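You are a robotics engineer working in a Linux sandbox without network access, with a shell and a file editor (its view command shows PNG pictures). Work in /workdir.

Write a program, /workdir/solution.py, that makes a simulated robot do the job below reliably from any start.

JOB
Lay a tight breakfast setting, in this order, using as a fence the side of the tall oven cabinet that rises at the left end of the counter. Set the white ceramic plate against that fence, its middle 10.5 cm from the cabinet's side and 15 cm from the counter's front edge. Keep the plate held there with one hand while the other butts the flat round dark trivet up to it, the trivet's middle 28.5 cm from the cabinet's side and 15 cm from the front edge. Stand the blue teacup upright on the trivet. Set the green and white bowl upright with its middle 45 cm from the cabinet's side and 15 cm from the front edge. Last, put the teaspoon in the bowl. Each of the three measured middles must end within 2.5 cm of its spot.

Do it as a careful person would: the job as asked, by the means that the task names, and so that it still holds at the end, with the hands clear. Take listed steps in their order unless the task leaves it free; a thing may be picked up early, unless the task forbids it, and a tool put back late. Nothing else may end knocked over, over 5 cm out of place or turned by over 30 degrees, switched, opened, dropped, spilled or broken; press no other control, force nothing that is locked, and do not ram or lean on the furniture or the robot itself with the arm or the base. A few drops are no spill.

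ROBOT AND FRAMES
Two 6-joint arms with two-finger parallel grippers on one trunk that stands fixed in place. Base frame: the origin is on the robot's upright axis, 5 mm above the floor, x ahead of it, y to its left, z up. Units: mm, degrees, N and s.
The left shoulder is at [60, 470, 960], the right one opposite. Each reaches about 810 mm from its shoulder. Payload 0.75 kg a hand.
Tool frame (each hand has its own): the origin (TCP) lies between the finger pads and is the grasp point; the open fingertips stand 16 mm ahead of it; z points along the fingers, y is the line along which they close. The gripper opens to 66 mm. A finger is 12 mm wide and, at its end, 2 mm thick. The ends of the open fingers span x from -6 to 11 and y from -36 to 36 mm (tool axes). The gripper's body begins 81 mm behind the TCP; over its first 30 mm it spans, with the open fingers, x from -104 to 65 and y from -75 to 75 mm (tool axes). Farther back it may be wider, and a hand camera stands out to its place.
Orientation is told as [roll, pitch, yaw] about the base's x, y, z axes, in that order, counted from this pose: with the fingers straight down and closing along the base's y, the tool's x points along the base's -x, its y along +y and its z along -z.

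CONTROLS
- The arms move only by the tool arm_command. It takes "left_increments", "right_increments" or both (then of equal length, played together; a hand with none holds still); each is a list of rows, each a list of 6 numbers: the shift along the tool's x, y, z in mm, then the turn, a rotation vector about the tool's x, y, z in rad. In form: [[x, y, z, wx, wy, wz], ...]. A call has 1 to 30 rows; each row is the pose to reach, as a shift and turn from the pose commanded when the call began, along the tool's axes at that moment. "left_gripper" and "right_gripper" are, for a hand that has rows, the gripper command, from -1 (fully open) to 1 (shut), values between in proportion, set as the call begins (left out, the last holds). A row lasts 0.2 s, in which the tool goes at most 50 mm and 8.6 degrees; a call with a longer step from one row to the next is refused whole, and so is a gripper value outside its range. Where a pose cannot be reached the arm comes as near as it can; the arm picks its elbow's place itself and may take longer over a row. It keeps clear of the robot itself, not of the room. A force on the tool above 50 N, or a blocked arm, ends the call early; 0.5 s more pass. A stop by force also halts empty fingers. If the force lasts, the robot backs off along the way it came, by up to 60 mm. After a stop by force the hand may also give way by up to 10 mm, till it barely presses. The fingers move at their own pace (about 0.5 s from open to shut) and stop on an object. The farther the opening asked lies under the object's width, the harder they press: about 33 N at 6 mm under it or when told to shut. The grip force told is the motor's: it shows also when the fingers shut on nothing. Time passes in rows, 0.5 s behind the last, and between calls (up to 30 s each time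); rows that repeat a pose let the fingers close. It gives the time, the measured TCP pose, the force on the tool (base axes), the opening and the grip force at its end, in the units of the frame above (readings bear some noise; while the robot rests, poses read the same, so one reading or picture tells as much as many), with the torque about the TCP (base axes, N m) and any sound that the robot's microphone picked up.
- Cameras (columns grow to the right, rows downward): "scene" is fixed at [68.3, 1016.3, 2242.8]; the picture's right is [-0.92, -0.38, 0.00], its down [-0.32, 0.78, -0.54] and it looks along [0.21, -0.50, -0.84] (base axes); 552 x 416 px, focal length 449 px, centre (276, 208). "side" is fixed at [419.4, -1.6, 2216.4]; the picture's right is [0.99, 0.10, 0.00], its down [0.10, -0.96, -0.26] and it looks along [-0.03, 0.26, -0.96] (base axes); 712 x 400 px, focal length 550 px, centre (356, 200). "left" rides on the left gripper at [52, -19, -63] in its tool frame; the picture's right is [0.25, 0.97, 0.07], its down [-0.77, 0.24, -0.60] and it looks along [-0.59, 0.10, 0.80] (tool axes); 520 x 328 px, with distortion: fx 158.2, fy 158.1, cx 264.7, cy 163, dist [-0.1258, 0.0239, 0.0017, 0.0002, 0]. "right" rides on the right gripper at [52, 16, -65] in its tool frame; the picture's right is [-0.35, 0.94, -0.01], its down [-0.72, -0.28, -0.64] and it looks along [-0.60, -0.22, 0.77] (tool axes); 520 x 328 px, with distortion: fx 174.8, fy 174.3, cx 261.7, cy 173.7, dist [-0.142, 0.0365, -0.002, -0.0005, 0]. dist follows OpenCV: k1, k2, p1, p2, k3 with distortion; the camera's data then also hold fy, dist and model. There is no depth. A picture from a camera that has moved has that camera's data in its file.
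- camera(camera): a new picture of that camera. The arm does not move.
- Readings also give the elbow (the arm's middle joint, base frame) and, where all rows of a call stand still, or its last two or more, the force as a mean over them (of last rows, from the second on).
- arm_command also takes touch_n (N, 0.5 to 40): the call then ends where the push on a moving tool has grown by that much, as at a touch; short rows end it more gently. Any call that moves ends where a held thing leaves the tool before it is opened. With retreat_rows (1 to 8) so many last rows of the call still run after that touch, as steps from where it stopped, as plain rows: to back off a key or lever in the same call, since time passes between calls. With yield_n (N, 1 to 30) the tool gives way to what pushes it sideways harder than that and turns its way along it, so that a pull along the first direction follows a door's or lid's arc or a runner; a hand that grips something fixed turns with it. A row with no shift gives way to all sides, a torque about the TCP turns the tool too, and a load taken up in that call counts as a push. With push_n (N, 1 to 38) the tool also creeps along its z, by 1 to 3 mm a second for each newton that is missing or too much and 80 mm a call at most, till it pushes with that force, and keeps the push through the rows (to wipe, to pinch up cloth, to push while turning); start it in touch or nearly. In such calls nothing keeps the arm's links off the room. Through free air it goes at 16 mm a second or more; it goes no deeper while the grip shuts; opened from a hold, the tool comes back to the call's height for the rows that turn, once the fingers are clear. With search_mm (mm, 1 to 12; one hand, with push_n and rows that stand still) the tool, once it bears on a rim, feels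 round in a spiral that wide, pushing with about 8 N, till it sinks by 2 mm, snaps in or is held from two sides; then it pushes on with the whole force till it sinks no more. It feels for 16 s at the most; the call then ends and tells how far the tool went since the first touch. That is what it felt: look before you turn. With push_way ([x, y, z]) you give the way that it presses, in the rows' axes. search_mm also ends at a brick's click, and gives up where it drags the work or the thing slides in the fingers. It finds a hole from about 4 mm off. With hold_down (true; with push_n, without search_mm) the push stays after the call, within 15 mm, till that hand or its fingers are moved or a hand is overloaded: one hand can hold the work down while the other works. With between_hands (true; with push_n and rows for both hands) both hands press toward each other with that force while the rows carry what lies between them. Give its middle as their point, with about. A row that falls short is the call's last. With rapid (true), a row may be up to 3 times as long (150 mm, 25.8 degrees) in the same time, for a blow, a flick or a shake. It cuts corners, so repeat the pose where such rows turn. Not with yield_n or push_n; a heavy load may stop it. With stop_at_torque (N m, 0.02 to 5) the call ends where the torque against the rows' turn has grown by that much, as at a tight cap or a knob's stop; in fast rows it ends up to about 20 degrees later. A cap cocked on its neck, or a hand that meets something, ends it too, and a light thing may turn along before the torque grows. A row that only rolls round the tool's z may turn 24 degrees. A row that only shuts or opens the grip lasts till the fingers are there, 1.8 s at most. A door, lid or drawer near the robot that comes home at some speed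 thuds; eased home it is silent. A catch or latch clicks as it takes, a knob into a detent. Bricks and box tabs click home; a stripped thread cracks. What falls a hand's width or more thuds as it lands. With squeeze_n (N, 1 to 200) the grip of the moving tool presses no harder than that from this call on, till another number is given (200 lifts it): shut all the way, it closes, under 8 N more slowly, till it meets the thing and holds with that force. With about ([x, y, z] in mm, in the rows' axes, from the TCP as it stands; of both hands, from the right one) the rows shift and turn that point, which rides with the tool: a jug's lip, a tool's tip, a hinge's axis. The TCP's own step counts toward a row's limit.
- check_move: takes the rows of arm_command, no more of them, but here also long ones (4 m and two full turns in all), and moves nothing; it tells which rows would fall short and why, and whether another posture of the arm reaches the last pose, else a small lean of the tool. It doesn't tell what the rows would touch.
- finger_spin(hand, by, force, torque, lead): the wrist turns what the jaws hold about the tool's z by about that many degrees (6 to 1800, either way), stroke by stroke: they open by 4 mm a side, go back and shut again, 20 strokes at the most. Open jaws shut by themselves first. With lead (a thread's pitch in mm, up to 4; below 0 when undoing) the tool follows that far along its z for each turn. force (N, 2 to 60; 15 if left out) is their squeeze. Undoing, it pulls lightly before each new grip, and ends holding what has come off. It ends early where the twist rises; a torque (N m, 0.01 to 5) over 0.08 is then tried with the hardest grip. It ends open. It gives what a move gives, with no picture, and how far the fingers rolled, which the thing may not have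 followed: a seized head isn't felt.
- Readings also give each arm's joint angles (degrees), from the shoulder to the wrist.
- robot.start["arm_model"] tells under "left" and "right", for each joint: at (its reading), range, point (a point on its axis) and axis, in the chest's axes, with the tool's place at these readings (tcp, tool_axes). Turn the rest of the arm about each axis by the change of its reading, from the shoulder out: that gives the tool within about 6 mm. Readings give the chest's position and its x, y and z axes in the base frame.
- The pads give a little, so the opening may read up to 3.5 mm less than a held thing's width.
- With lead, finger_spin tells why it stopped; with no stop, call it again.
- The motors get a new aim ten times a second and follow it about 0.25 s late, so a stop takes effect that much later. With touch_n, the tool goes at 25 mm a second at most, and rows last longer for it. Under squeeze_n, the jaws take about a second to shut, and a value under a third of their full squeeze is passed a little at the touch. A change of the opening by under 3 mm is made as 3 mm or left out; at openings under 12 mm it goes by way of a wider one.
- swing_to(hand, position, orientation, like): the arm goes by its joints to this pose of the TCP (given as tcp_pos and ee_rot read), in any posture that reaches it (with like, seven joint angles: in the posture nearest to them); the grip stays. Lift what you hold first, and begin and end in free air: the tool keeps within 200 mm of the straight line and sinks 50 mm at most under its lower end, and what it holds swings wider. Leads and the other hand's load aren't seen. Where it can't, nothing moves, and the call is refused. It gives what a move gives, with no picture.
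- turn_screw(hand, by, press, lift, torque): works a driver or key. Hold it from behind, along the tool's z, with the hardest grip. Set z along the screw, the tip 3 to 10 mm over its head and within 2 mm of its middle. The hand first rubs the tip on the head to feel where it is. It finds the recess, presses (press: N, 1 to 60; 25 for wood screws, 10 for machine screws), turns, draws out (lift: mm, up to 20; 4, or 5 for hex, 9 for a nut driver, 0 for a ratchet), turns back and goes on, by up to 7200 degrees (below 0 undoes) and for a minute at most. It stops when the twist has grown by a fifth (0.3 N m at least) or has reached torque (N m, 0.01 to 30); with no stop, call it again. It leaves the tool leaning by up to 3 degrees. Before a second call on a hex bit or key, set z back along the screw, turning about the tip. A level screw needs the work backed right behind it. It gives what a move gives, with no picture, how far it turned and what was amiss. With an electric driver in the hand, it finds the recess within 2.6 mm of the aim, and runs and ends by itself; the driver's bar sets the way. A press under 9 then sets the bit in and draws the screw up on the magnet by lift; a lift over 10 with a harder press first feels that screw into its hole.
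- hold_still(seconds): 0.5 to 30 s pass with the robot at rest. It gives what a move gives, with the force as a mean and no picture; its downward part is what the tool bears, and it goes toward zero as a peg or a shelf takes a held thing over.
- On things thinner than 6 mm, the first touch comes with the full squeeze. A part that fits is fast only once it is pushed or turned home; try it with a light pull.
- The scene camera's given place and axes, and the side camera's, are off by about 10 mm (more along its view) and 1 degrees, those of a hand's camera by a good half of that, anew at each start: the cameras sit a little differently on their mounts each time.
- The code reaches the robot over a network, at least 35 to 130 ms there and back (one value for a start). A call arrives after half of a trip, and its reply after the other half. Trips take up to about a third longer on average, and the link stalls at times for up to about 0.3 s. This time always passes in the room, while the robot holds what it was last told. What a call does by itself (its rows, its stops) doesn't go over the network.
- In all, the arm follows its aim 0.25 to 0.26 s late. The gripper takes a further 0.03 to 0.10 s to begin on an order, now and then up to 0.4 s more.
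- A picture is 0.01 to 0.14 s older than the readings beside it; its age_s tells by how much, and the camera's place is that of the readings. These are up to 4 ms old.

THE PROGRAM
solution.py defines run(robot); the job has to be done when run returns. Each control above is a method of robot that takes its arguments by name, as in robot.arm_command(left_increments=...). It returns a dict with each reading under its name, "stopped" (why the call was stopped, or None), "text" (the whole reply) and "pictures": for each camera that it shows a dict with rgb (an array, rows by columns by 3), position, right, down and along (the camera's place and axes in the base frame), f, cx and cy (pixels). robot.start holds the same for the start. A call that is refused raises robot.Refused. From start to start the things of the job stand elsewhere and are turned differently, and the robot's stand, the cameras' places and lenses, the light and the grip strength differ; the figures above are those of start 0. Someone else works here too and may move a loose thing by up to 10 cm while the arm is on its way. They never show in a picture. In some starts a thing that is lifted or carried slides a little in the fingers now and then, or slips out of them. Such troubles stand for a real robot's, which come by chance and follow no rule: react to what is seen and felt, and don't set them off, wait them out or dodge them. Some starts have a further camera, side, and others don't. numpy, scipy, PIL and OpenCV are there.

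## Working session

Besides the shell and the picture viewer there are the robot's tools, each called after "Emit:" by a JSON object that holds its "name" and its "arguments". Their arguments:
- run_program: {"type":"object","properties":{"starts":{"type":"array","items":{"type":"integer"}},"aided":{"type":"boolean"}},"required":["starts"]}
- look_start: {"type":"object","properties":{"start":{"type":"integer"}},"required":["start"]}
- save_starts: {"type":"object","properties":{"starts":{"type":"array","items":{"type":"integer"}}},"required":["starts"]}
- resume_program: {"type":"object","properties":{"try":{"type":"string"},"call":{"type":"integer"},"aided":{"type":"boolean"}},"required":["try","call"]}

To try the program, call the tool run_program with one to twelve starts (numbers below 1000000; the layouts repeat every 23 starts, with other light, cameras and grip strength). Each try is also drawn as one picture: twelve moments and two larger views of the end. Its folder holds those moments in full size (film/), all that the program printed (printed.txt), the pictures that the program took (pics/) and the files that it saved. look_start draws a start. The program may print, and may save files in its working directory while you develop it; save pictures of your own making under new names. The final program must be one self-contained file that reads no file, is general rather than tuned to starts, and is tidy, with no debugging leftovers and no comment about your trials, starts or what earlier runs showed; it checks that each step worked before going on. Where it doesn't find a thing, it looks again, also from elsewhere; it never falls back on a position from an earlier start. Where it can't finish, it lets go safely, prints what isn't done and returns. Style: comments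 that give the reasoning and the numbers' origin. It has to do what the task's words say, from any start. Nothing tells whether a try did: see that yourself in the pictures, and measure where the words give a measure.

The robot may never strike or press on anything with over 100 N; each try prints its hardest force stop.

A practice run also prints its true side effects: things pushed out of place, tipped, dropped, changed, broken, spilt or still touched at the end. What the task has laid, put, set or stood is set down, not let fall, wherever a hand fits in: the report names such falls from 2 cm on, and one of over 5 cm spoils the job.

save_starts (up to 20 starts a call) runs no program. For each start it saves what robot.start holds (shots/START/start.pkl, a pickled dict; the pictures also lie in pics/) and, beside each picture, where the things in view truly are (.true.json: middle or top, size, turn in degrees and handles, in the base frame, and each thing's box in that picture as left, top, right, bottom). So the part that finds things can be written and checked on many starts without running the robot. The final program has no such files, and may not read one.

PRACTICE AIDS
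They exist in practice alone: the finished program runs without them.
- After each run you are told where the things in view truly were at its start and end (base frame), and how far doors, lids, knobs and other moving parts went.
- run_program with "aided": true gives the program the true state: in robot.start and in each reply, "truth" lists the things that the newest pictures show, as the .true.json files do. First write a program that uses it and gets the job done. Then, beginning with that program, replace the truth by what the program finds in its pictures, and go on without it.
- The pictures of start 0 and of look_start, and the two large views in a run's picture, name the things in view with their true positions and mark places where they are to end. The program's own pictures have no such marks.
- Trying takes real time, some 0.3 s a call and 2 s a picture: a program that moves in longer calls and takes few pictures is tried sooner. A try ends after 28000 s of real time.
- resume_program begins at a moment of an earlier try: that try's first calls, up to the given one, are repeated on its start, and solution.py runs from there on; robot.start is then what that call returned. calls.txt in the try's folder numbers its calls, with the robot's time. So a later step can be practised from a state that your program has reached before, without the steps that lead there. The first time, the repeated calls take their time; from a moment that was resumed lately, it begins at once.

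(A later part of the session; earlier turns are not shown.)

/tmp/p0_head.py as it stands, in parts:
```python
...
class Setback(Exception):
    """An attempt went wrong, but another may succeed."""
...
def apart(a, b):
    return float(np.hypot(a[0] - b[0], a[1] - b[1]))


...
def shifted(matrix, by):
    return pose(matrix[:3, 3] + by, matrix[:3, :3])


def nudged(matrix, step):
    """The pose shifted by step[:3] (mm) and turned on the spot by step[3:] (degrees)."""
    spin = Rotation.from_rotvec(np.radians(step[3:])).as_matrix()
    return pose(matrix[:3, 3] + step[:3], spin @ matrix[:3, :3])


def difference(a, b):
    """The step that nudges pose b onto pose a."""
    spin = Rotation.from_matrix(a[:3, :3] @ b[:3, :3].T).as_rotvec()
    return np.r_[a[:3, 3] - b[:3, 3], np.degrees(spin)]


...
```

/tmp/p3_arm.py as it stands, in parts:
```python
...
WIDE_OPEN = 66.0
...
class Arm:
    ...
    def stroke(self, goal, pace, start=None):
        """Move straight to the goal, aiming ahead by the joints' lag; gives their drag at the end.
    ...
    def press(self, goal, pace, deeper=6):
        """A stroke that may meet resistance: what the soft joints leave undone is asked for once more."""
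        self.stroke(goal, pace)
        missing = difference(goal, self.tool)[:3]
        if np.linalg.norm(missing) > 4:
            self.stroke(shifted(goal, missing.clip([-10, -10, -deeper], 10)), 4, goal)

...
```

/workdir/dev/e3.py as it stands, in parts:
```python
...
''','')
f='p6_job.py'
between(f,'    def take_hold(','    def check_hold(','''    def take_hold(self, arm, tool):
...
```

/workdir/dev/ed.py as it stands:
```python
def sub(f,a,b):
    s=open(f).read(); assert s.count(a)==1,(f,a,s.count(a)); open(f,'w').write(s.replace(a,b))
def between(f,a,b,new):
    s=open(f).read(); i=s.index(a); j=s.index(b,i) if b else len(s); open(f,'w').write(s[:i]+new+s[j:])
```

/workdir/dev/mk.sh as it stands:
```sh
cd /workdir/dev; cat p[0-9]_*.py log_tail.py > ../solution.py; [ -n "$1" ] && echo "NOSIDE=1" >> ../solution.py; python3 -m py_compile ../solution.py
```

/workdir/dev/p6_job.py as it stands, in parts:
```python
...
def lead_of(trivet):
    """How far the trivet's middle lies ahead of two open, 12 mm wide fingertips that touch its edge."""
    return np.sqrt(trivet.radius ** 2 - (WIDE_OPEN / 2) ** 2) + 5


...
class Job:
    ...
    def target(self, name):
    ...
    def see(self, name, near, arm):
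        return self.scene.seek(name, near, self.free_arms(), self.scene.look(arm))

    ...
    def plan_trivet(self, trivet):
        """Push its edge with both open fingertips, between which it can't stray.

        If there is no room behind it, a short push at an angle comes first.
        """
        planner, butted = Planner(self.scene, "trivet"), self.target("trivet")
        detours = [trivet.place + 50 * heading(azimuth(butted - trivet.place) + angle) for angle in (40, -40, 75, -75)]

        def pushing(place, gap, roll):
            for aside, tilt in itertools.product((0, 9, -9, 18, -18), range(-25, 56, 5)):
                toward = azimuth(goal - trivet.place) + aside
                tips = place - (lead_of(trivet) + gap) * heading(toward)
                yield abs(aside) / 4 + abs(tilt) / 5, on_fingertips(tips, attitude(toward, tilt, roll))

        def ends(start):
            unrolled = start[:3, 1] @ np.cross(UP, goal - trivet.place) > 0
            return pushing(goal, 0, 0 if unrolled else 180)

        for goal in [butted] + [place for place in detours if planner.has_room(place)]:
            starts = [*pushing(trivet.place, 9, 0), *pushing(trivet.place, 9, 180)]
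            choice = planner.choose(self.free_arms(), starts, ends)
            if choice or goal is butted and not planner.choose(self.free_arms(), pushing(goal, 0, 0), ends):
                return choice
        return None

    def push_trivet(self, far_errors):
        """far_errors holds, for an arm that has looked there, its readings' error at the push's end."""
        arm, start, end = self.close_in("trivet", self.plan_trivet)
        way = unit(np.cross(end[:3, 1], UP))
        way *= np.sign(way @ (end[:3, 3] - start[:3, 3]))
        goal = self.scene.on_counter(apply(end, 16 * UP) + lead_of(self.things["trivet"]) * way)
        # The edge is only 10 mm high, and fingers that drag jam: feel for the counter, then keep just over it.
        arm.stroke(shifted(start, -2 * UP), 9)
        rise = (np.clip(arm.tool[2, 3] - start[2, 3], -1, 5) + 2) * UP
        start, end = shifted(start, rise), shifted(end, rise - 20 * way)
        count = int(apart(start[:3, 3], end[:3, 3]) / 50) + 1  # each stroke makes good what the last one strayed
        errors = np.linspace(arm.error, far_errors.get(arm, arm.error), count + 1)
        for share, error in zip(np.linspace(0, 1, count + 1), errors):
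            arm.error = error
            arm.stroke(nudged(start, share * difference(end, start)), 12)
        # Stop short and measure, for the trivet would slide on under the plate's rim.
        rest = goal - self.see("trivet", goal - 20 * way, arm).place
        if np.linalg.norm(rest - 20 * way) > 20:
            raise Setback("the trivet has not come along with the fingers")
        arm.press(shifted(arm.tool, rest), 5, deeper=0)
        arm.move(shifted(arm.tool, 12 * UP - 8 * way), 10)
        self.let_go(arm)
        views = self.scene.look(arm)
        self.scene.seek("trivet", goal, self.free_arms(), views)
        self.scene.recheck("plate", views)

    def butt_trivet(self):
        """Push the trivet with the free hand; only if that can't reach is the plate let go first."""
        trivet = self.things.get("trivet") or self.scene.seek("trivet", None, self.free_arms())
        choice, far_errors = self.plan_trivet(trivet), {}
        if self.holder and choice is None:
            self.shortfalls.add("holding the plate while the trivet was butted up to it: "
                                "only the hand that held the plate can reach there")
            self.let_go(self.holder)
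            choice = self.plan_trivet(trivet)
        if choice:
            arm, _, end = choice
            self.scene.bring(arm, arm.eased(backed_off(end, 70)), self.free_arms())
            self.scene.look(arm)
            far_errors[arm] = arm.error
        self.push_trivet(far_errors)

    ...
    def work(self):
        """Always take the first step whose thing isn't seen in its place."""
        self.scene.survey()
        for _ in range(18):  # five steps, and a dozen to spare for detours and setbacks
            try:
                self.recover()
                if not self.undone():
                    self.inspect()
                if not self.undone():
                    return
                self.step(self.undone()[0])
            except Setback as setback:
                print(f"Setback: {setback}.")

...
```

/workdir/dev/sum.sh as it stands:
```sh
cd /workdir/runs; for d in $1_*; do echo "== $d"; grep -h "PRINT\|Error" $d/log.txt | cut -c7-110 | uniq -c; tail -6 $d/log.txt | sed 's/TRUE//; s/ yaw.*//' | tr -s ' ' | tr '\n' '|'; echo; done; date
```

```bash
cd /workdir/dev; python3 - <<'E'
from ed import *
sub('p6_job.py','''    """How far the trivet's middle lies ahead of two open, 12 mm wide fingertips that touch its edge."""
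    return np.sqrt(trivet.radius ** 2 - (WIDE_OPEN / 2) ** 2) + 5''','''    """How far the trivet's middle lies ahead of two open fingertips that touch its edge."""
    return np.sqrt(trivet.radius ** 2 - (WIDE_OPEN / 2) ** 2)''')
sub('p6_job.py','[*pushing(trivet.place, 9, 0), *pushing(trivet.place, 9, 180)]','[*pushing(trivet.place, 14, 0), *pushing(trivet.place, 14, 180)]')
between('p6_job.py','        start, end = shifted(start, rise), shifted(end, rise - 20','        arm.press(shifted(arm.tool, rest)','''        # Stop short and measure, for the trivet would slide on under the plate's rim.
        short = np.clip(apart(goal, self.things["trivet"].place) - 12, 0, 20) * way
        start, end = shifted(start, rise), shifted(end, rise - short)
        count = int(apart(start[:3, 3], end[:3, 3]) / 50) + 1  # each stroke makes good what the last one strayed
        errors = np.linspace(arm.error, far_errors.get(arm, arm.error), count + 1)
        for share, error in zip(np.linspace(0, 1, count + 1), errors):
            arm.error = error
            late = share ** 1.5  # leaning fingers tend to climb the edge
            arm.stroke(nudged(start, np.repeat([share, late], 3) * difference(end, start)), 12)
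        rest = goal - self.see("trivet", goal - short, arm).place
        if np.linalg.norm(rest - short) > 16:
            raise Setback("the trivet has not come along with the fingers")
''')
sub('p6_job.py','''        if choice:
            arm, _, end = choice''','''        if choice and apart(trivet.place, self.target("trivet")) > 80:
            arm, _, end = choice''')
sub('p6_job.py','for _ in range(18):  # five steps, and a dozen to spare','for _ in range(20):  # five steps, and the rest to spare')
E
sh mk.sh 1
```

```text
(no output)
```

Emit:
{"name": "run_program", "arguments": {"starts": [11,7,9,13,19,20,21,22,17,14], "aided": true}}

```text
start 11: the program ran to its end; ended at 342 s after 214 calls; force stops 0; side effects: none; picture: runs/024_start11/film.png
truly, at the start (base frame, mm): side plate middle [471.0, 124.0, 922.0], turned -89.0 degrees; back counter top [572.0, 86.0, 912.0], turned -89.0 degrees; round trivet middle [424.0, -64.0, 917.0], turned -89.0 degrees; teacup middle [658.0, 88.0, 943.0], turned -139.0 degrees; cereal bowl middle [459.0, -251.0, 948.0], turned 178.0 degrees; teaspoon middle [622.0, -191.0, 920.0], turned 116.0 degrees; tissue box middle [479.0, -474.0, 989.0], turned -79.0 degrees; lid middle [720.0, -259.0, 1038.0], turned -42.0 degrees
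truly, at the end (base frame, mm): side plate middle [473.0, 329.0, 922.0], turned -91.0 degrees; back counter top [572.0, 86.0, 912.0], turned -89.0 degrees; round trivet middle [474.0, 143.0, 917.0], turned -89.0 degrees; teacup middle [468.0, 128.0, 953.0], turned -136.0 degrees; cereal bowl middle [473.0, -29.0, 948.0], turned 176.0 degrees; teaspoon middle [492.0, -50.0, 961.0], turned 136.0 degrees; oven temperature dial middle [306.0, 546.0, 940.0], turned to 0.0 degrees (shut 0.0, open 280.0); microwave timer dial middle [310.0, 609.0, 1313.0], turned to 0.0 degrees (shut 0.0, open 300.0); tissue box middle [479.0, -474.0, 989.0], turned -79.0 degrees
truly, parts that move: oven temperature dial turns from 0 (shut) to 280 (open) degrees: 0 at the start, 0 to 0 on the way, 0 at the end; microwave timer dial turns from 0 (shut) to 300 (open) degrees: 0 at the start, 0 to 0 on the way, 0 at the end; second back drawer slides from 0 (shut) to 380 (open) mm: 46.7 at the start, 46.7 to 46.7 on the way, 46.7 at the end; first back drawer slides from 0 (shut) to 380 (open) mm: 0 at the start, 0 to 0 on the way, 0 at the end
The setting is laid.

start 7: the program ran to its end; ended at 480 s after 348 calls; force stops 0; side effects: none; picture: runs/024_start7/film.png
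truly, at the start (base frame, mm): side plate middle [487.0, 180.0, 929.0], turned -90.0 degrees; back counter top [587.0, 140.0, 920.0], turned -90.0 degrees; round trivet middle [450.0, -32.0, 924.0], turned 90.0 degrees; teacup middle [657.0, 112.0, 950.0], turned -113.0 degrees; cereal bowl middle [460.0, -291.0, 954.0], turned -16.0 degrees; teaspoon middle [647.0, -167.0, 927.0], turned -150.0 degrees; tissue box middle [514.0, -450.0, 978.0], turned -81.0 degrees; lid middle [667.0, -260.0, 1047.0], turned -73.0 degrees
truly, at the end (base frame, mm): side plate middle [483.0, 381.0, 929.0], turned -92.0 degrees; back counter top [587.0, 140.0, 920.0], turned -90.0 degrees; round trivet middle [480.0, 195.0, 924.0], turned 73.0 degrees; teacup middle [477.0, 172.0, 961.0], turned -101.0 degrees; cereal bowl middle [487.0, 31.0, 954.0], turned 9.0 degrees; teaspoon middle [474.0, 57.0, 967.0], turned -60.0 degrees; tissue box middle [514.0, -450.0, 978.0], turned -81.0 degrees; oven temperature dial middle [329.0, 605.0, 947.0], turned to 0.0 degrees (shut 0.0, open 280.0)
truly, parts that move: oven temperature dial turns from 0 (shut) to 280 (open) degrees: 0 at the start, 0 to 0 on the way, 0 at the end; second back drawer slides from 0 (shut) to 380 (open) mm: 0 at the start, 0 to 0 on the way, 0 at the end; first back drawer slides from 0 (shut) to 380 (open) mm: 30.2 at the start, 30.2 to 30.2 on the way, 30.2 at the end
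Setback: the trivet has not come along with the fingers.
Setback: the bowl is no longer seen where it was.
The setting is laid.

start 9: the program ran to its end; ended at 513 s after 341 calls; force stops 0; side effects: none; picture: runs/024_start9/film.png
truly, at the start (base frame, mm): side plate middle [499.0, 114.0, 926.0], turned -84.0 degrees; back counter top [603.0, 85.0, 916.0], turned -84.0 degrees; round trivet middle [469.0, -78.0, 920.0], turned -84.0 degrees; teacup middle [631.0, -36.0, 947.0], turned -97.0 degrees; cereal bowl middle [485.0, -291.0, 951.0], turned 24.0 degrees; teaspoon middle [658.0, -164.0, 923.0], turned -14.0 degrees; oven temperature dial middle [296.0, 520.0, 944.0], turned to 0.0 degrees (shut 0.0, open 280.0); microwave door middle [287.0, 881.0, 1309.0], turned to 0.0 degrees (shut 0.0, open 95.0)
truly, at the end (base frame, mm): side plate middle [481.0, 318.0, 926.0], turned -87.0 degrees; back counter top [603.0, 85.0, 916.0], turned -84.0 degrees; round trivet middle [500.0, 133.0, 920.0], turned -79.0 degrees; teacup middle [508.0, 128.0, 957.0], turned -83.0 degrees; cereal bowl middle [516.0, -46.0, 951.0], turned 25.0 degrees; teaspoon middle [490.0, -61.0, 965.0], turned 13.0 degrees; oven temperature dial middle [296.0, 520.0, 944.0], turned to 0.0 degrees (shut 0.0, open 280.0)
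truly, parts that move: oven temperature dial turns from 0 (shut) to 280 (open) degrees: 0 at the start, 0 to 0 on the way, 0 at the end; microwave door turns from 0 (shut) to 95 (open) degrees: 0 at the start, 0 to 0 on the way, 0 at the end; second back drawer slides from 0 (shut) to 380 (open) mm: 0 at the start, 0 to 0 on the way, 0 at the end; first back drawer slides from 0 (shut) to 380 (open) mm: 0 at the start, 0 to 0 on the way, 0 at the end
Setback: the trivet is nowhere to be seen.
The setting is laid.

start 13: the program ran to its end; ended at 396 s after 266 calls; force stops 0; side effects: none; picture: runs/024_start13/film.png
truly, at the start (base frame, mm): side plate middle [507.0, 111.0, 927.0], turned -84.0 degrees; back counter top [611.0, 81.0, 917.0], turned -84.0 degrees; round trivet middle [475.0, -80.0, 922.0], turned -84.0 degrees; teacup middle [657.0, -63.0, 948.0], turned 4.0 degrees; cereal bowl middle [467.0, -275.0, 953.0], turned 93.0 degrees; teaspoon middle [597.0, -189.0, 924.0], turned -79.0 degrees; oven temperature dial middle [310.0, 519.0, 945.0], turned to 0.0 degrees (shut 0.0, open 280.0); tissue box middle [579.0, -459.0, 976.0], turned -44.0 degrees
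truly, at the end (base frame, mm): side plate middle [488.0, 314.0, 927.0], turned -83.0 degrees; back counter top [611.0, 81.0, 917.0], turned -84.0 degrees; round trivet middle [504.0, 134.0, 922.0], turned -89.0 degrees; teacup middle [514.0, 137.0, 958.0], turned 34.0 degrees; cereal bowl middle [526.0, -42.0, 953.0], turned 107.0 degrees; teaspoon middle [527.0, -15.0, 966.0], turned -96.0 degrees; oven temperature dial middle [310.0, 519.0, 945.0], turned to 0.0 degrees (shut 0.0, open 280.0)
truly, parts that move: oven temperature dial turns from 0 (shut) to 280 (open) degrees: 0 at the start, 0 to 0 on the way, 0 at the end; second back drawer slides from 0 (shut) to 380 (open) mm: 0 at the start, 0 to 0 on the way, 0 at the end; first back drawer slides from 0 (shut) to 380 (open) mm: 0 at the start, 0 to 0 on the way, 0 at the end; microwave timer dial turns from 0 (shut) to 300 (open) degrees: 0 at the start, 0 to 0 on the way, 0 at the end
The setting is laid.

start 19: the program ran to its end; ended at 813 s after 573 calls; force stops 0; side effects: none; picture: runs/024_start19/film.png
truly, at the start (base frame, mm): side plate middle [463.0, 94.0, 934.0], turned -89.0 degrees; back counter top [563.0, 55.0, 924.0], turned -89.0 degrees; round trivet middle [426.0, -142.0, 928.0], turned 177.0 degrees; teacup middle [600.0, -84.0, 955.0], turned 173.0 degrees; cereal bowl middle [426.0, -364.0, 959.0], turned -22.0 degrees; teaspoon middle [622.0, -225.0, 931.0], turned 29.0 degrees; microwave stop button middle [314.0, 610.0, 1250.0], slid to -0.0 (shut 0.0, open 2.0); microwave timer dial middle [305.0, 580.0, 1325.0], turned to 0.0 degrees (shut 0.0, open 300.0); oven temperature dial middle [300.0, 516.0, 952.0], turned to 0.0 degrees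 (shut 0.0, open 280.0); microwave door middle [325.0, 877.0, 1318.0], turned to 0.0 degrees (shut 0.0, open 95.0); lid middle [635.0, -309.0, 1049.0], turned -125.0 degrees; honey jar middle [635.0, -309.0, 988.0], turned -125.0 degrees; tissue box middle [470.0, -527.0, 1000.0], turned -71.0 degrees
truly, at the end (base frame, mm): side plate middle [474.0, 299.0, 934.0], turned -87.0 degrees; back counter top [563.0, 55.0, 924.0], turned -89.0 degrees; round trivet middle [452.0, 118.0, 928.0], turned 119.0 degrees; teacup middle [442.0, 114.0, 965.0], turned -168.0 degrees; cereal bowl middle [431.0, -367.0, 959.0], turned -22.0 degrees; teaspoon middle [622.0, -225.0, 931.0], turned 29.0 degrees; oven temperature dial middle [300.0, 516.0, 952.0], turned to 0.0 degrees (shut 0.0, open 280.0); microwave timer dial middle [305.0, 580.0, 1325.0], turned to 0.0 degrees (shut 0.0, open 300.0)
truly, parts that move: microwave stop button slides from 0 (shut) to 2 (open) mm: -0 at the start, -0 to -0 on the way, -0 at the end; microwave timer dial turns from 0 (shut) to 300 (open) degrees: 0 at the start, 0 to 0 on the way, 0 at the end; oven temperature dial turns from 0 (shut) to 280 (open) degrees: 0 at the start, 0 to 0 on the way, 0 at the end; microwave door turns from 0 (shut) to 95 (open) degrees: 0 at the start, 0 to 0 on the way, 0 at the end; second back drawer slides from 0 (shut) to 380 (open) mm: 0 at the start, 0 to 0 on the way, 0 at the end; first back drawer slides from 0 (shut) to 380 (open) mm: 0 at the start, 0 to 0 on the way, 0 at the end
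Setback: the trivet is nowhere to be seen.
Setback: the trivet has not come along with the fingers.
Setback: the plate is no longer seen where it was.
Setback: the plate is no longer seen where it was.
Setback: the plate is not between the fingers.
Setback: the plate is no longer seen where it was.
Setback: the plate is no longer seen where it was.
Setback: no hand can get at the trivet.
Setback: the bowl is not between the fingers.
Setback: the bowl is not between the fingers.
Setback: the bowl is no longer seen where it was.
Not done: putting the bowl in its place; putting the spoon in its place.

start 20: the program ran to its end; ended at 491 s after 360 calls; force stops 0; side effects: teacup tipped; picture: runs/024_start20/film.png
truly, at the start (base frame, mm): side plate middle [522.0, 89.0, 920.0], turned -95.0 degrees; back counter top [618.0, 40.0, 910.0], turned -95.0 degrees; round trivet middle [456.0, -94.0, 914.0], turned -95.0 degrees; teacup middle [623.0, -82.0, 941.0], turned -108.0 degrees; cereal bowl middle [393.0, -348.0, 942.0], turned -1.0 degrees; teaspoon middle [624.0, -254.0, 916.0], turned 80.0 degrees; microwave start button middle [418.0, 557.0, 1236.0], slid to -0.0 (shut 0.0, open 2.0); oven temperature dial middle [401.0, 525.0, 938.0], turned to 0.0 degrees (shut 0.0, open 280.0); tissue box middle [445.0, -517.0, 988.0], turned -85.0 degrees
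truly, at the end (base frame, mm): side plate middle [545.0, 292.0, 920.0], turned -94.0 degrees; back counter top [618.0, 40.0, 910.0], turned -95.0 degrees; round trivet middle [522.0, 113.0, 914.0], turned -95.0 degrees; teacup middle [623.0, 45.0, 939.0], turned -69.0 degrees; cereal bowl middle [393.0, -348.0, 942.0], turned -1.0 degrees; teaspoon middle [624.0, -254.0, 916.0], turned 80.0 degrees; oven temperature dial middle [401.0, 525.0, 938.0], turned to 0.0 degrees (shut 0.0, open 280.0); tissue box middle [445.0, -517.0, 988.0], turned -85.0 degrees
truly, parts that move: microwave start button slides from 0 (shut) to 2 (open) mm: -0 at the start, -0 to -0 on the way, -0 at the end; oven temperature dial turns from 0 (shut) to 280 (open) degrees: 0 at the start, 0 to 0 on the way, 0 at the end; second back drawer slides from 0 (shut) to 380 (open) mm: 40.9 at the start, 40.9 to 40.9 on the way, 40.9 at the end; first back drawer slides from 0 (shut) to 380 (open) mm: 0 at the start, 0 to 0 on the way, 0 at the end; microwave timer dial turns from 0 (shut) to 300 (open) degrees: 0 at the start, 0 to 0 on the way, 0 at the end
Setback: the right arm was stopped in row 12 (right hand): the held thing left the tool.
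Setback: the cup is no longer seen where it was.
Setback: the cup is no longer seen where it was.
Setback: the cup is no longer seen where it was.
Setback: the cup is no longer seen where it was.
Setback: the cup is no longer seen where it was.
Setback: the cup is no longer seen where it was.
Setback: the cup is no longer seen where it was.
Setback: the cup is no longer seen where it was.
Setback: the cup is not between the fingers.
Setback: the cup is no longer seen where it was.
Setback: the cup is not between the fingers.
Setback: the cup is no longer seen where it was.
Setback: the cup is not between the fingers.
Setback: the cup is no longer seen where it was.
Setback: the cup is not between the fingers.
Setback: the cup is no longer seen where it was.
Not done: putting the cup in its place; putting the bowl in its place; putting the spoon in its place.

start 21: the program ran to its end; ended at 436 s after 300 calls; force stops 0; side effects: none; picture: runs/024_start21/film.png
truly, at the start (base frame, mm): side plate middle [489.0, 98.0, 928.0], turned -90.0 degrees; back counter top [589.0, 58.0, 918.0], turned -90.0 degrees; round trivet middle [438.0, -89.0, 922.0], turned -90.0 degrees; teacup middle [658.0, -35.0, 949.0], turned 2.0 degrees; cereal bowl middle [408.0, -328.0, 952.0], turned 10.0 degrees; teaspoon middle [575.0, -223.0, 925.0], turned 81.0 degrees; microwave stop button middle [349.0, 617.0, 1244.0], slid to -0.0 (shut 0.0, open 2.0); microwave start button middle [349.0, 557.0, 1244.0], slid to -0.0 (shut 0.0, open 2.0); microwave timer dial middle [340.0, 587.0, 1319.0], turned to 0.0 degrees (shut 0.0, open 300.0); microwave door middle [365.0, 884.0, 1312.0], turned to 0.0 degrees (shut 0.0, open 95.0); tissue box middle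 [496.0, -501.0, 994.0], turned -33.0 degrees
truly, at the end (base frame, mm): side plate middle [490.0, 296.0, 928.0], turned -94.0 degrees; back counter top [589.0, 58.0, 918.0], turned -90.0 degrees; round trivet middle [491.0, 126.0, 922.0], turned -87.0 degrees; teacup middle [508.0, 131.0, 959.0], turned 14.0 degrees; cereal bowl middle [494.0, -45.0, 952.0], turned 15.0 degrees; teaspoon middle [520.0, -55.0, 965.0], turned 156.0 degrees; microwave start button middle [349.0, 557.0, 1244.0], slid to -0.0 (shut 0.0, open 2.0); oven temperature dial middle [334.0, 524.0, 946.0], turned to 0.0 degrees (shut 0.0, open 280.0); microwave timer dial middle [340.0, 587.0, 1319.0], turned to 0.0 degrees (shut 0.0, open 300.0); microwave stop button middle [349.0, 617.0, 1244.0], slid to -0.0 (shut 0.0, open 2.0); tissue box middle [496.0, -501.0, 994.0], turned -33.0 degrees
truly, parts that move: microwave stop button slides from 0 (shut) to 2 (open) mm: -0 at the start, -0 to -0 on the way, -0 at the end; microwave start button slides from 0 (shut) to 2 (open) mm: -0 at the start, -0 to -0 on the way, -0 at the end; microwave timer dial turns from 0 (shut) to 300 (open) degrees: 0 at the start, 0 to 0 on the way, 0 at the end; microwave door turns from 0 (shut) to 95 (open) degrees: 0 at the start, 0 to 0 on the way, 0 at the end; oven temperature dial turns from 0 (shut) to 280 (open) degrees: 0 at the start, 0 to 0 on the way, 0 at the end; second back drawer slides from 0 (shut) to 380 (open) mm: 0 at the start, 0 to 0 on the way, 0 at the end; first back drawer slides from 0 (shut) to 380 (open) mm: 31.1 at the start, 31.1 to 31.1 on the way, 31.1 at the end
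The setting is laid.

start 22: the program ran to its end; ended at 348 s after 244 calls; force stops 0; side effects: none; picture: runs/024_start22/film.png
truly, at the start (base frame, mm): side plate middle [478.0, 55.0, 908.0], turned -91.0 degrees; back counter top [576.0, 15.0, 898.0], turned -91.0 degrees; round trivet middle [426.0, -130.0, 903.0], turned -91.0 degrees; teacup middle [643.0, -65.0, 929.0], turned 92.0 degrees; cereal bowl middle [404.0, -343.0, 934.0], turned -106.0 degrees; teaspoon middle [652.0, -244.0, 906.0], turned -93.0 degrees; microwave start button middle [342.0, 507.0, 1219.0], slid to -0.0 (shut 0.0, open 1.0); microwave timer dial middle [334.0, 537.0, 1292.0], turned to 0.0 degrees (shut 0.0, open 300.0); microwave door middle [360.0, 829.0, 1285.0], turned to -0.0 degrees (shut 0.0, open 95.0); lid middle [679.0, -379.0, 1014.0], turned -81.0 degrees
truly, at the end (base frame, mm): side plate middle [481.0, 257.0, 908.0], turned -92.0 degrees; back counter top [576.0, 15.0, 898.0], turned -91.0 degrees; round trivet middle [479.0, 82.0, 903.0], turned -87.0 degrees; teacup middle [483.0, 94.0, 939.0], turned 103.0 degrees; cereal bowl middle [480.0, -101.0, 934.0], turned -107.0 degrees; teaspoon middle [484.0, -73.0, 947.0], turned -112.0 degrees; microwave start button middle [342.0, 507.0, 1219.0], slid to -0.0 (shut 0.0, open 1.0); microwave timer dial middle [334.0, 537.0, 1292.0], turned to 0.0 degrees (shut 0.0, open 300.0)
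truly, parts that move: microwave start button slides from 0 (shut) to 1 (open) mm: -0 at the start, -0 to -0 on the way, -0 at the end; microwave timer dial turns from 0 (shut) to 300 (open) degrees: 0 at the start, 0 to 0 on the way, 0 at the end; microwave door turns from 0 (shut) to 95 (open) degrees: -0 at the start, -0 to -0 on the way, -0 at the end; oven temperature dial turns from 0 (shut) to 280 (open) degrees: 0 at the start, 0 to 0 on the way, 0 at the end; second back drawer slides from 0 (shut) to 374 (open) mm: 0 at the start, 0 to 0 on the way, 0 at the end; first back drawer slides from 0 (shut) to 374 (open) mm: 33.2 at the start, 33.2 to 33.2 on the way, 33.2 at the end
Setback: the plate is no longer seen where it was.
The setting is laid.

start 17: the program ran to its end; ended at 323 s after 221 calls; force stops 0; side effects: none; picture: runs/024_start17/film.png
truly, at the start (base frame, mm): side plate middle [408.0, 523.0, 927.0], turned -83.0 degrees; back counter top [512.0, 495.0, 917.0], turned -83.0 degrees; round trivet middle [380.0, 331.0, 922.0], turned -83.0 degrees; teacup middle [585.0, 318.0, 948.0], turned 14.0 degrees; cereal bowl middle [407.0, 141.0, 952.0], turned -82.0 degrees; teaspoon middle [601.0, 220.0, 924.0], turned 2.0 degrees; lid middle [626.0, 130.0, 1035.0], turned -121.0 degrees; honey jar middle [626.0, 130.0, 978.0], turned -121.0 degrees
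truly, at the end (base frame, mm): side plate middle [385.0, 725.0, 927.0], turned -83.0 degrees; back counter top [512.0, 495.0, 917.0], turned -83.0 degrees; round trivet middle [403.0, 552.0, 922.0], turned -82.0 degrees; teacup middle [419.0, 560.0, 958.0], turned 28.0 degrees; cereal bowl middle [431.0, 379.0, 952.0], turned -74.0 degrees; teaspoon middle [391.0, 388.0, 968.0], turned -13.0 degrees; tissue box middle [502.0, -89.0, 995.0], turned -104.0 degrees
truly, parts that move: second back drawer slides from 0 (shut) to 380 (open) mm: 0 at the start, 0 to 0 on the way, 0 at the end; first back drawer slides from 0 (shut) to 380 (open) mm: 0 at the start, 0 to 0 on the way, 0 at the end; oven temperature dial turns from 0 (shut) to 280 (open) degrees: 0 at the start, 0 to 0 on the way, 0 at the end
Not done: holding the plate while the trivet was butted up to it: only the hand that held the plate can reach there.

start 14: the program ran to its end; ended at 365 s after 234 calls; force stops 0; side effects: none; picture: runs/024_start14/film.png
truly, at the start (base frame, mm): side plate middle [466.0, 417.0, 911.0], turned -89.0 degrees; back counter top [565.0, 380.0, 901.0], turned -89.0 degrees; round trivet middle [421.0, 232.0, 906.0], turned -89.0 degrees; teacup middle [603.0, 242.0, 931.0], turned 70.0 degrees; cereal bowl middle [443.0, 41.0, 934.0], turned -153.0 degrees; teaspoon middle [637.0, 107.0, 908.0], turned 146.0 degrees
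truly, at the end (base frame, mm): side plate middle [463.0, 618.0, 911.0], turned -87.0 degrees; back counter top [565.0, 380.0, 901.0], turned -89.0 degrees; round trivet middle [468.0, 444.0, 906.0], turned -85.0 degrees; teacup middle [473.0, 451.0, 941.0], turned 69.0 degrees; cereal bowl middle [478.0, 267.0, 934.0], turned -151.0 degrees; teaspoon middle [498.0, 253.0, 946.0], turned 144.0 degrees; tissue box middle [475.0, -162.0, 979.0], turned -67.0 degrees
truly, parts that move: second back drawer slides from 0 (shut) to 373 (open) mm: 0 at the start, 0 to 0 on the way, 0 at the end; first back drawer slides from 0 (shut) to 373 (open) mm: 0 at the start, 0 to 0 on the way, 0 at the end; oven temperature dial turns from 0 (shut) to 280 (open) degrees: 0 at the start, 0 to 0 on the way, 0 at the end
Not done: holding the plate while the trivet was butted up to it: only the hand that held the plate can reach there.
```

```bash
cd /workdir/dev && sh sum.sh 024
```

```text
== 024_start11
      1 noside
      1 The setting is laid.
51.862975468|plate [ 95. 155.] z[ 0. 20.] tilt 0|trivet [281. 153.] z[-1. 11.] tilt 0|cup [287. 156.] z[10. 72.] tilt 0|bowl [453. 149.] z[ 0. 72.] tilt 0|spoon [475. 168.] z[ 2. 97.] tilt 34|
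== 024_start13
      1 The setting is laid.
65.190467093|plate [ 95. 152.] z[ 0. 20.] tilt 0|trivet [276. 149.] z[-1. 11.] tilt 0|cup [280. 148.] z[10. 72.] tilt 0|bowl [453. 153.] z[ 0. 72.] tilt 0|spoon [427. 156.] z[ 1. 96.] tilt 34|
== 024_start14
      1 noside
      1 Not done: holding the plate while the trivet was butted up to it: only the hand that held the plate can 
62.324567114|plate [ 95. 148.] z[ 0. 20.] tilt 0|trivet [269. 150.] z[-1. 10.] tilt 0|cup [274. 150.] z[10. 71.] tilt 0|bowl [446. 157.] z[ 0. 65.] tilt 0|spoon [460. 177.] z[ 1. 88.] tilt 34|
== 024_start17
      1 Not done: holding the plate while the trivet was butted up to it: only the hand that held the plate can 
66.908016985|plate [ 96. 152.] z[ 0. 20.] tilt 0|trivet [270. 149.] z[-1. 11.] tilt 0|cup [269. 153.] z[10. 72.] tilt 0|bowl [445. 155.] z[ 0. 69.] tilt 0|spoon [431. 117.] z[ 2. 100.] tilt 37|
== 024_start19
      1 noside
      1 Setback: the trivet is nowhere to be seen.
      1 Setback: the trivet has not come along with the fingers.
      2 Setback: the plate is no longer seen where it was.
      1 Setback: the plate is not between the fingers.
      2 Setback: the plate is no longer seen where it was.
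      1 Setback: no hand can get at the trivet.
      2 Setback: the bowl is not between the fingers.
      1 Setback: the bowl is no longer seen where it was.
      1 Not done: putting the bowl in its place; putting the spoon in its place.
149.411771797|plate [ 94. 165.] z[ 0. 20.] tilt 0|trivet [275. 140.] z[-2. 10.] tilt 0|cup [276. 143.] z[10. 72.] tilt 0|bowl [760. 111.] z[ 0. 70.] tilt 0|spoon [621. 304.] z[ 0. 14.] tilt 0|
== 024_start20
      1 noside
      1 Setback: the right arm was stopped in row 12 (right hand): the held thing left the tool.
      8 Setback: the cup is no longer seen where it was.
      1 Setback: the cup is not between the fingers.
      1 Setback: the cup is no longer seen where it was.
      1 Setback: the cup is not between the fingers.
      1 Setback: the cup is no longer seen where it was.
      1 Setback: the cup is not between the fingers.
      1 Setback: the cup is no longer seen where it was.
      1 Setback: the cup is not between the fingers.
      1 Setback: the cup is no longer seen where it was.
      1 Not done: putting the cup in its place; putting the bowl in its place; putting the spoon in its place.
98.488714326|plate [ 95. 155.] z[ 0. 20.] tilt 0|trivet [276. 148.] z[-2. 10.] tilt 0|cup [324. 247.] z[-45. 103.] tilt 58|bowl [746. 60.] z[ 0. 65.] tilt 0|spoon [632. 282.] z[ 0. 13.] tilt 0|
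== 024_start21
      1 noside
      1 The setting is laid.
64.24108929399999|plate [102. 151.] z[ 0. 20.] tilt 0|trivet [272. 152.] z[-2. 10.] tilt 0|cup [270. 156.] z[10. 72.] tilt 0|bowl [443. 155.] z[ 0. 68.] tilt 0|spoon [453. 181.] z[ 0. 94.] tilt 34|
== 024_start22
      1 Setback: the plate is no longer seen where it was.
      1 The setting is laid.
62.369776387|plate [ 94. 147.] z[ 0. 20.] tilt 0|trivet [269. 148.] z[-1. 11.] tilt 0|cup [270. 154.] z[10. 71.] tilt 0|bowl [452. 152.] z[ 0. 72.] tilt 0|spoon [424. 155.] z[ 1. 97.] tilt 34|
== 024_start7
      1 Setback: the trivet has not come along with the fingers.
      1 Setback: the bowl is no longer seen where it was.
      1 The setting is laid.
85.739165914|plate [ 99. 146.] z[-1. 19.] tilt 0|trivet [285. 143.] z[-2. 10.] tilt 0|cup [295. 143.] z[10. 72.] tilt 0|bowl [449. 150.] z[-1. 68.] tilt 0|spoon [423. 137.] z[ 2. 93.] tilt 34|
== 024_start9
      1 noside
      1 Setback: the trivet is nowhere to be seen.
      1 The setting is laid.
74.22763392|plate [ 96. 153.] z[ 0. 20.] tilt 0|trivet [281. 153.] z[-2. 10.] tilt 0|cup [274. 160.] z[10. 72.] tilt 0|bowl [461. 150.] z[ 0. 71.] tilt 0|spoon [473. 122.] z[ 2. 95.] tilt 34|
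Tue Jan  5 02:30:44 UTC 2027
```

```bash
cd /workdir/runs; n=$(grep -n "held thing left" 024_start20/log.txt | head -1 | cut -d: -f1); sed -n "$((n-22)),$((n+22))p" 024_start20/log.txt | grep -v "locate s" | cut -c1-190
```

```text
   #135 mv l [120.  38.  47.] miss [ 1.   0.3  1.7 -0.1 -0.3  0.1] J [ 48   1   0 123 -65  44   8] o 25.8 sag [-0.  -0.3  0. ]
   #136 mv l [133. -10.  97.] miss [ 0.5  0.4 -0.5  0.3 -0.3 -0.4] J [ 57  -8   0 123 -58  55   2] o 25.8 sag [-0.1 -0.2  0.1]
   #137 grip l (66.0,) {} 65.7 [133. -11.  97.]
  plan 38 right (array([414., 250.,  60.]), array([ 27., -54.,   0.,  33.])) (array([261., 120.,  69.]), array([ 50., -33.,   0.,  63.]))
   #138 mv l [133. -11. 165.] miss [ 0.4 -0.3  0.9  0.3 -0.3  0.1] J [ 57 -12   0 113 -52  63 -11] o 65.7 sag [-0.1 -0.2 -0.1]
   #139 mv l [ 161. -209.  241.] miss [-0.7 -0.6 -1.5  0.4 -0.6 -0.2] J [ 69 -16   0  88  -5 108   7] o 65.7 sag [-0.  -0.3 -0. ]
   #140 mv r [418. 115. 165.] miss [ 0.1  0.2  0.4  0.1  0.2 -0. ] J [ 41  29   0  54  21  63 -38] o 66.1 sag [0.1 0.  0.3]
   #141 mv r [455. 184. 165.] miss [-2.4 -1.  -3.6 -0.3  0.9 -0.1] J [ 45  21   0  79 -39  26  36] o 66.1 sag [ 0.1 -0.1  0.5]
   #142 mv r [455. 184. 104.] miss [-0.9 -2.2 -0.6 -0.2  0.2 -0.4] J [ 45  24   0  86 -59  20  58] o 66.1 sag [ 0.1 -0.   0.3]
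  locate right 242 [ 0.2 -6.1 -1.7  2.4  1.7 -0.8]
  find cup OK 0.83 r42.0 [446. 267.   0.] -105 TRUE [448. 268.] z[ 0. 62.] tilt 0 yaw -108.0
  plan 33 right (array([414., 251.,  60.]), array([ 27., -54.,   0.,  33.])) (array([261., 120.,  69.]), array([ 50., -33.,   0.,  63.]))
   #146 grip r (32,) {} 31.9 [456. 181.  99.]
   #147 mv r [434. 217.  82.] miss [-0.7 -0.5  0.3 -0.1  0.3  0. ] J [ 44  33   0  74 -50  21  46] o 31.9 sag [0.  0.2 0. ]
  locate right 213 [ 0.  -6.  -2.   2.4  1.7 -0.8]
  find cup OK 0.70 r42.0 [446. 269.   0.] -105 TRUE [448. 268.] z[ 0. 62.] tilt 0 yaw -108.0
   #151 mv r [424. 236.  70.] miss [-0.2  0.  -0.1  0.1  0.1 -0. ] J [ 43  38   0  68 -46  21  42] o 31.9 sag [0.  0.2 0. ]
   #152 mv r [414. 252.  60.] miss [-0.5  0.5 -0.   0.1  0.1 -0. ] J [ 42  43   0  61 -42  22  38] o 31.9 sag [0.  0.3 0. ]
   #153 grip r (0,) {'squeeze': 32} 6.5 [413. 252.  60.]
   #154 mv r [416. 250. 102.] miss [-1.4  1.  -8.4 -0.2  1.2 -0. ] J [ 42  40   0  61 -40  23  36] o 6.1 sag [0.  0.3 0. ]
   #155 mv r [416. 250. 102.] miss [ 0.  -0.4 -4.4 -0.2  0.8  0. ] J [ 42  39   0  61 -40  23  35] o 6.1 sag [-0.  -0.1  0.1]
   #156 mv r [416. 250. 102.] miss [-1.3  0.6 -1.1  0.2  0.7 -0.1] J [ 42  39   0  61 -40  23  36] o 6.1 sag [ 0.  -0.3  0.2]
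  !! stroke Setback('the right arm was stopped in row 12 (right hand): the held thing left the tool')
PRINT Setback: the right arm was stopped in row 12 (right hand): the held thing left the tool.
   #158 grip r (32,) {} 31.9 [324. 162. 103.]
   #159 mv r [346. 145. 132.] miss [-0.7 -1.3  7.   0.3 -0.4 -0.1] J [ 49  31   0  71 -15  11   6] o 31.9 sag [0.  0.3 0. ]
   #160 mv r [398. 103. 165.] miss [-0.8 -1.7  1.4 -0.5 -0.1  0.1] J [ 50  16   0  88 -22   8  14] o 31.9 sag [ 0.   0.7 -0. ]
   #161 grip r (66.0,) {} 66.1 [401. 102. 165.]
  locate right 209 [ 1.9 -6.5 -1.6  2.   2.3 -0.6]
  find cup NO 0.14 r42.0 [236. 248.   0.]  TRUE [324. 247.] z[-45. 103.] tilt 58 yaw -69.0
  plan 12 left (array([267.,  86., 165.]), array([-20., -23.,   0., -41.])) (array([267.,  86., 165.]), array([-20., -23.,   0., -41.]))
   #165 mv r [ 659. -170.  241.] miss [-0.5 -1.1  1.8  0.1 -1.   0.1] J [ 66 -18   0  90  -4 108  10] o 66.1 sag [ 0.1  0.9 -0.1]
   #166 mv l [267.  86. 165.] miss [ 1.6  5.8  1.4  0.7 -0.2  0.3] J [43 14  0 72 -3 62 -3] o 65.7 sag [ 0.4 -0.3 -0.2]
  locate left 194 [ 0.3  4.8 -3.2 -2.7  3.9  0.9]
  find cup OK 0.46 r44.0 [252. 112.   0.] -80 TRUE [324. 247.] z[-45. 103.] tilt 58 yaw -69.0
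  plan 5 left (array([282.,  84.,  60.]), array([ -8., -14.,   0., -51.])) (array([309., 123.,  69.]), array([ -8., -14.,   0., -51.]))
   #170 mv l [271.  61. 147.] miss [ 1.8  2.2  2.1 -0.3 -0.4  0.2] J [ 47  21   0  64 -10  79  -5] o 65.7 sag [ 0.2 -0.  -0.4]
  locate left 206 [-1.1  3.9 -3.4 -2.5  4.2  0.8]
  find cup OK 0.71 r44.0 [253. 107.   0.] -70 TRUE [324. 247.] z[-45. 103.] tilt 58 yaw -69.0
  plan 2 left (array([282.,  79.,  60.]), array([ -8., -14.,   0., -51.])) (array([309., 123.,  69.]), array([ -8., -14.,   0., -51.]))
   #174 grip l (32,) {} 31.9 [270.  62. 148.]
   #175 mv l [277.  67. 103.] miss [ 0.5  0.3  0.9  0.2 -0.3 -0.3] J [ 47  22   0  70 -10  72  -4] o 31.9 sag [ 0.   0.2 -0.6]
  locate left 207 [-0.7  4.6 -3.2 -2.5  4.2  1.5]
  find cup OK 0.47 r44.0 [258.  92.   0.] 0 TRUE [324. 247.] z[-45. 103.] tilt 58 yaw -69.0
PRINT Setback: the cup is no longer seen where it was.
```

```bash
cd /workdir/runs; for d in 024_start9 024_start19; do grep "find\|PRINT\|locate" $d/log.txt | cut -c1-125 | head -42; echo =====; done
```

```text
PRINT noside
  locate right 340 [-0. -0.  0.  0.  0.  0.]
  locate right 106 [  0.   -6.9 -14.4  -0.6  -0.6   1.1]
  locate left 98 [ 2.9  1.7 -0.7  2.5  0.8 -1.1]
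  locate left 210 [ 0.1 -1.7  0.7  1.9  0.8 -0.6]
  locate scene 218 [ 1.6 -5.2  6.4 -0.1 -0.4 -0.2]
  find trivet OK 0.84 r75.0 [484.  96.   0.]  TRUE [488. 100.] z[-2. 10.] tilt 0 yaw -84.0
  find plate OK 0.73 r99.0 [296. 148.   0.]  TRUE [300. 150.] z[ 0. 20.] tilt 0 yaw -84.0
  find bowl OK 0.75 r77.0 [691.  90.   0.]  TRUE [702.  93.] z[ 0. 71.] tilt 0 yaw 24.0
  find cup OK 0.68 r42.0 [445. 265.   0.] -95 TRUE [451. 268.] z[ 0. 62.] tilt 0 yaw -97.0
  find jar OK 0.57 r30.740000000000002 [725. 303.   0.]  TRUE [732. 306.] z[  0. 114.] tilt 0 yaw -38.0
  find spoon OK 0.64 r70.0 [589. 280.   0.] 168 TRUE [593. 279.] z[ 0. 15.] tilt 0 yaw -14.0
  locate left 159 [ 3.9  0.8  4.8  2.3 -1.   0.5]
  find plate OK 1.09 r99.0 [297. 149.   0.]  TRUE [300. 150.] z[ 0. 20.] tilt 0 yaw -84.0
  locate left 118 [ 6.5 -1.3 -0.   4.3 -0.2  0.5]
  find plate OK 0.78 r97.0 [298. 147.   0.]  TRUE [300. 150.] z[ 0. 20.] tilt 0 yaw -84.0
  locate left 0 [ 6.5 -1.3 -0.   4.3 -0.2  0.5]
  find plate OK 0.79 r99.0 [123. 152.   0.]  TRUE [125. 153.] z[-1. 22.] tilt 1 yaw -85.0
  locate left 0 [ 6.5 -1.3 -0.   4.3 -0.2  0.5]
  find plate OK 0.81 r99.0 [ 96. 151.   0.]  TRUE [ 97. 152.] z[-1. 22.] tilt 1 yaw -87.0
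  locate right 134 [-6.6  1.8 -6.8 -3.5 -1.5  1.2]
  locate right 182 [ 0.2  0.3  2.2 -3.3 -2.7 -0.8]
  find trivet OK 0.75 r75.0 [486.  96.   0.]  TRUE [488. 100.] z[-2. 10.] tilt 0 yaw -84.0
  locate right 232 [ 1.1  0.1  2.8 -3.5 -2.7 -0.2]
  find trivet OK 0.76 r72.0 [487.  97.   0.]  TRUE [488. 100.] z[-2. 10.] tilt 0 yaw -84.0
  locate right 59 [-7.   1.6 -6.7 -3.4 -1.6  1.4]
  find trivet NO 0.16 r72.0 [419. 113.   0.]  TRUE [477. 106.] z[-2. 10.] tilt 0 yaw -87.0
PRINT Setback: the trivet is nowhere to be seen.
  locate right 235 [-6.1  2.3 -7.9 -3.5 -1.4  0.6]
  find trivet NO 0.19 r78.0 [462. 134.   0.]  TRUE [477. 106.] z[-2. 10.] tilt 0 yaw -87.0
  locate right 237 [-1.9  1.1 -2.  -2.7 -2.5 -0.5]
  find trivet OK 0.68 r72.0 [476. 103.   0.]  TRUE [477. 106.] z[-2. 10.] tilt 0 yaw -87.0
  locate right 319 [-4.9  1.1 -5.3 -3.3 -1.9  0.6]
  locate right 238 [ 0.2 -0.   1.2 -3.4 -2.5 -0.8]
  find trivet OK 0.82 r75.0 [475. 103.   0.]  TRUE [477. 106.] z[-2. 10.] tilt 0 yaw -87.0
  locate right 298 [ 0.7  0.1  2.8 -3.4 -2.7 -0.4]
  find trivet OK 0.77 r75.0 [476. 101.   0.]  TRUE [477. 106.] z[-2. 10.] tilt 0 yaw -87.0
  locate right 53 [-7.1  1.4 -6.6 -3.4 -1.6  1.1]
  find trivet OK 0.77 r72.0 [305. 143.   0.]  TRUE [306. 144.] z[-2. 10.] tilt 0 yaw -82.0
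  locate right 241 [-5.6  2.9 -8.2 -3.6 -1.5  0.2]
  find trivet OK 0.88 r72.0 [297. 145.   0.]  TRUE [300. 148.] z[-2. 10.] tilt 0 yaw -82.0
  find plate OK 1.09 r97.0 [ 94. 154.   0.]  TRUE [ 96. 153.] z[-1. 22.] tilt 1 yaw -87.0
=====
PRINT noside
  locate right 303 [ 0. -0. -0. -0.  0. -0.]
  locate right 104 [-11.3 -13.   -3.1   0.2   0.4   0.9]
  locate left 36 [-2.5  7.3  0.6 -2.2  1.7  2.9]
  locate scene 45 [ 22.  -17.9  -0.8   1.1   0.   -1. ]
  locate left 187 [-7.6  1.4 -5.1 -0.4  0.4  4.2]
  find trivet OK 0.62 r72.0 [512. 118.   0.]  TRUE [535. 110.] z[-2. 10.] tilt 0 yaw 177.0
  find plate OK 0.50 r101.0 [289. 163.   0.]  TRUE [299. 151.] z[ 0. 20.] tilt 0 yaw -89.0
  find bowl OK 0.72 r77.0 [734.  99.   0.]  TRUE [757. 106.] z[ 0. 70.] tilt 0 yaw -22.0
  find cup OK 0.40 r40.0 [473. 313.   0.] 170 TRUE [482. 297.] z[ 0. 62.] tilt 0 yaw 173.0
  find jar OK 0.49 r34.715 [697. 319.   0.]  TRUE [705. 316.] z[  0. 128.] tilt 0 yaw -125.0
  find spoon NO 0.36 r65.0 [451.  12.   0.] 94 TRUE [621. 304.] z[ 0. 14.] tilt 0 yaw 29.0
  locate left 146 [  2.1 -11.4  -0.8   2.2  -1.2   6.1]
  find plate OK 0.69 r99.0 [279. 175.   0.]  TRUE [299. 151.] z[ 0. 20.] tilt 0 yaw -89.0
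  locate left 166 [  3.1 -10.   -0.8   2.1  -1.1   5.9]
  find plate OK 0.66 r99.0 [278. 175.   0.]  TRUE [299. 151.] z[ 0. 20.] tilt 0 yaw -89.0
  locate left 171 [ 2.9 -7.9 -0.4  2.2 -1.   5.9]
  find plate OK 0.70 r99.0 [278. 175.   0.]  TRUE [299. 151.] z[ 0. 20.] tilt 0 yaw -89.0
  locate left 0 [ 2.9 -7.9 -0.4  2.2 -1.   5.9]
  find plate OK 0.48 r95.0 [134. 137.   0.]  TRUE [142. 122.] z[-6. 31.] tilt 4 yaw -89.0
  locate left 0 [ 2.9 -7.9 -0.4  2.2 -1.   5.9]
  find plate OK 0.50 r95.0 [ 96. 154.   0.]  TRUE [102. 133.] z[-6. 33.] tilt 4 yaw -89.0
  locate right 138 [-3.  -9.1  2.1 -1.6 -4.2  7.1]
  locate right 177 [ 12.2 -14.8  13.5  -2.1  -2.7   7.1]
  find trivet OK 0.67 r72.0 [512. 118.   0.]  TRUE [535. 110.] z[-2. 10.] tilt 0 yaw 177.0
  locate right 313 [ 13.4 -15.9   9.4  -1.6  -2.3   7.2]
  find trivet OK 0.59 r75.0 [505. 114.   0.]  TRUE [535. 110.] z[-2. 10.] tilt 0 yaw 177.0
  locate right 85 [-4.4 -9.2  1.3 -1.4 -4.   7.1]
  find trivet NO 0.39 r75.0 [414. 139.   0.]  TRUE [422. 127.] z[-2. 10.] tilt 0 yaw 128.0
PRINT Setback: the trivet is nowhere to be seen.
  locate right 205 [-2.6 -9.4  3.8 -2.  -4.6  6.7]
  find trivet OK 0.59 r72.0 [401. 145.   0.]  TRUE [422. 127.] z[-2. 10.] tilt 0 yaw 128.0
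  locate right 329 [-3.1 -9.1  1.7 -1.6 -4.4  6.9]
  locate right 243 [  7.5 -13.5   7.3  -2.3  -4.    6.8]
  find trivet OK 0.68 r75.0 [394. 141.   0.]  TRUE [422. 127.] z[-2. 10.] tilt 0 yaw 128.0
  locate right 257 [  4.4 -11.8   6.4  -1.9  -3.7   6.9]
  find trivet OK 0.66 r75.0 [391. 139.   0.]  TRUE [422. 127.] z[-2. 10.] tilt 0 yaw 128.0
  locate right 296 [  5.  -12.1   4.7  -1.5  -3.4   7.2]
  find trivet OK 0.74 r75.0 [397. 143.   0.]  TRUE [422. 127.] z[-2. 10.] tilt 0 yaw 128.0
  locate right 29 [-3.3 -9.   0.4 -1.2 -4.2  7.2]
  find trivet OK 0.60 r75.0 [306. 160.   0.]  TRUE [336. 140.] z[-2. 10.] tilt 0 yaw 126.0
PRINT Setback: the trivet has not come along with the fingers.
=====
```

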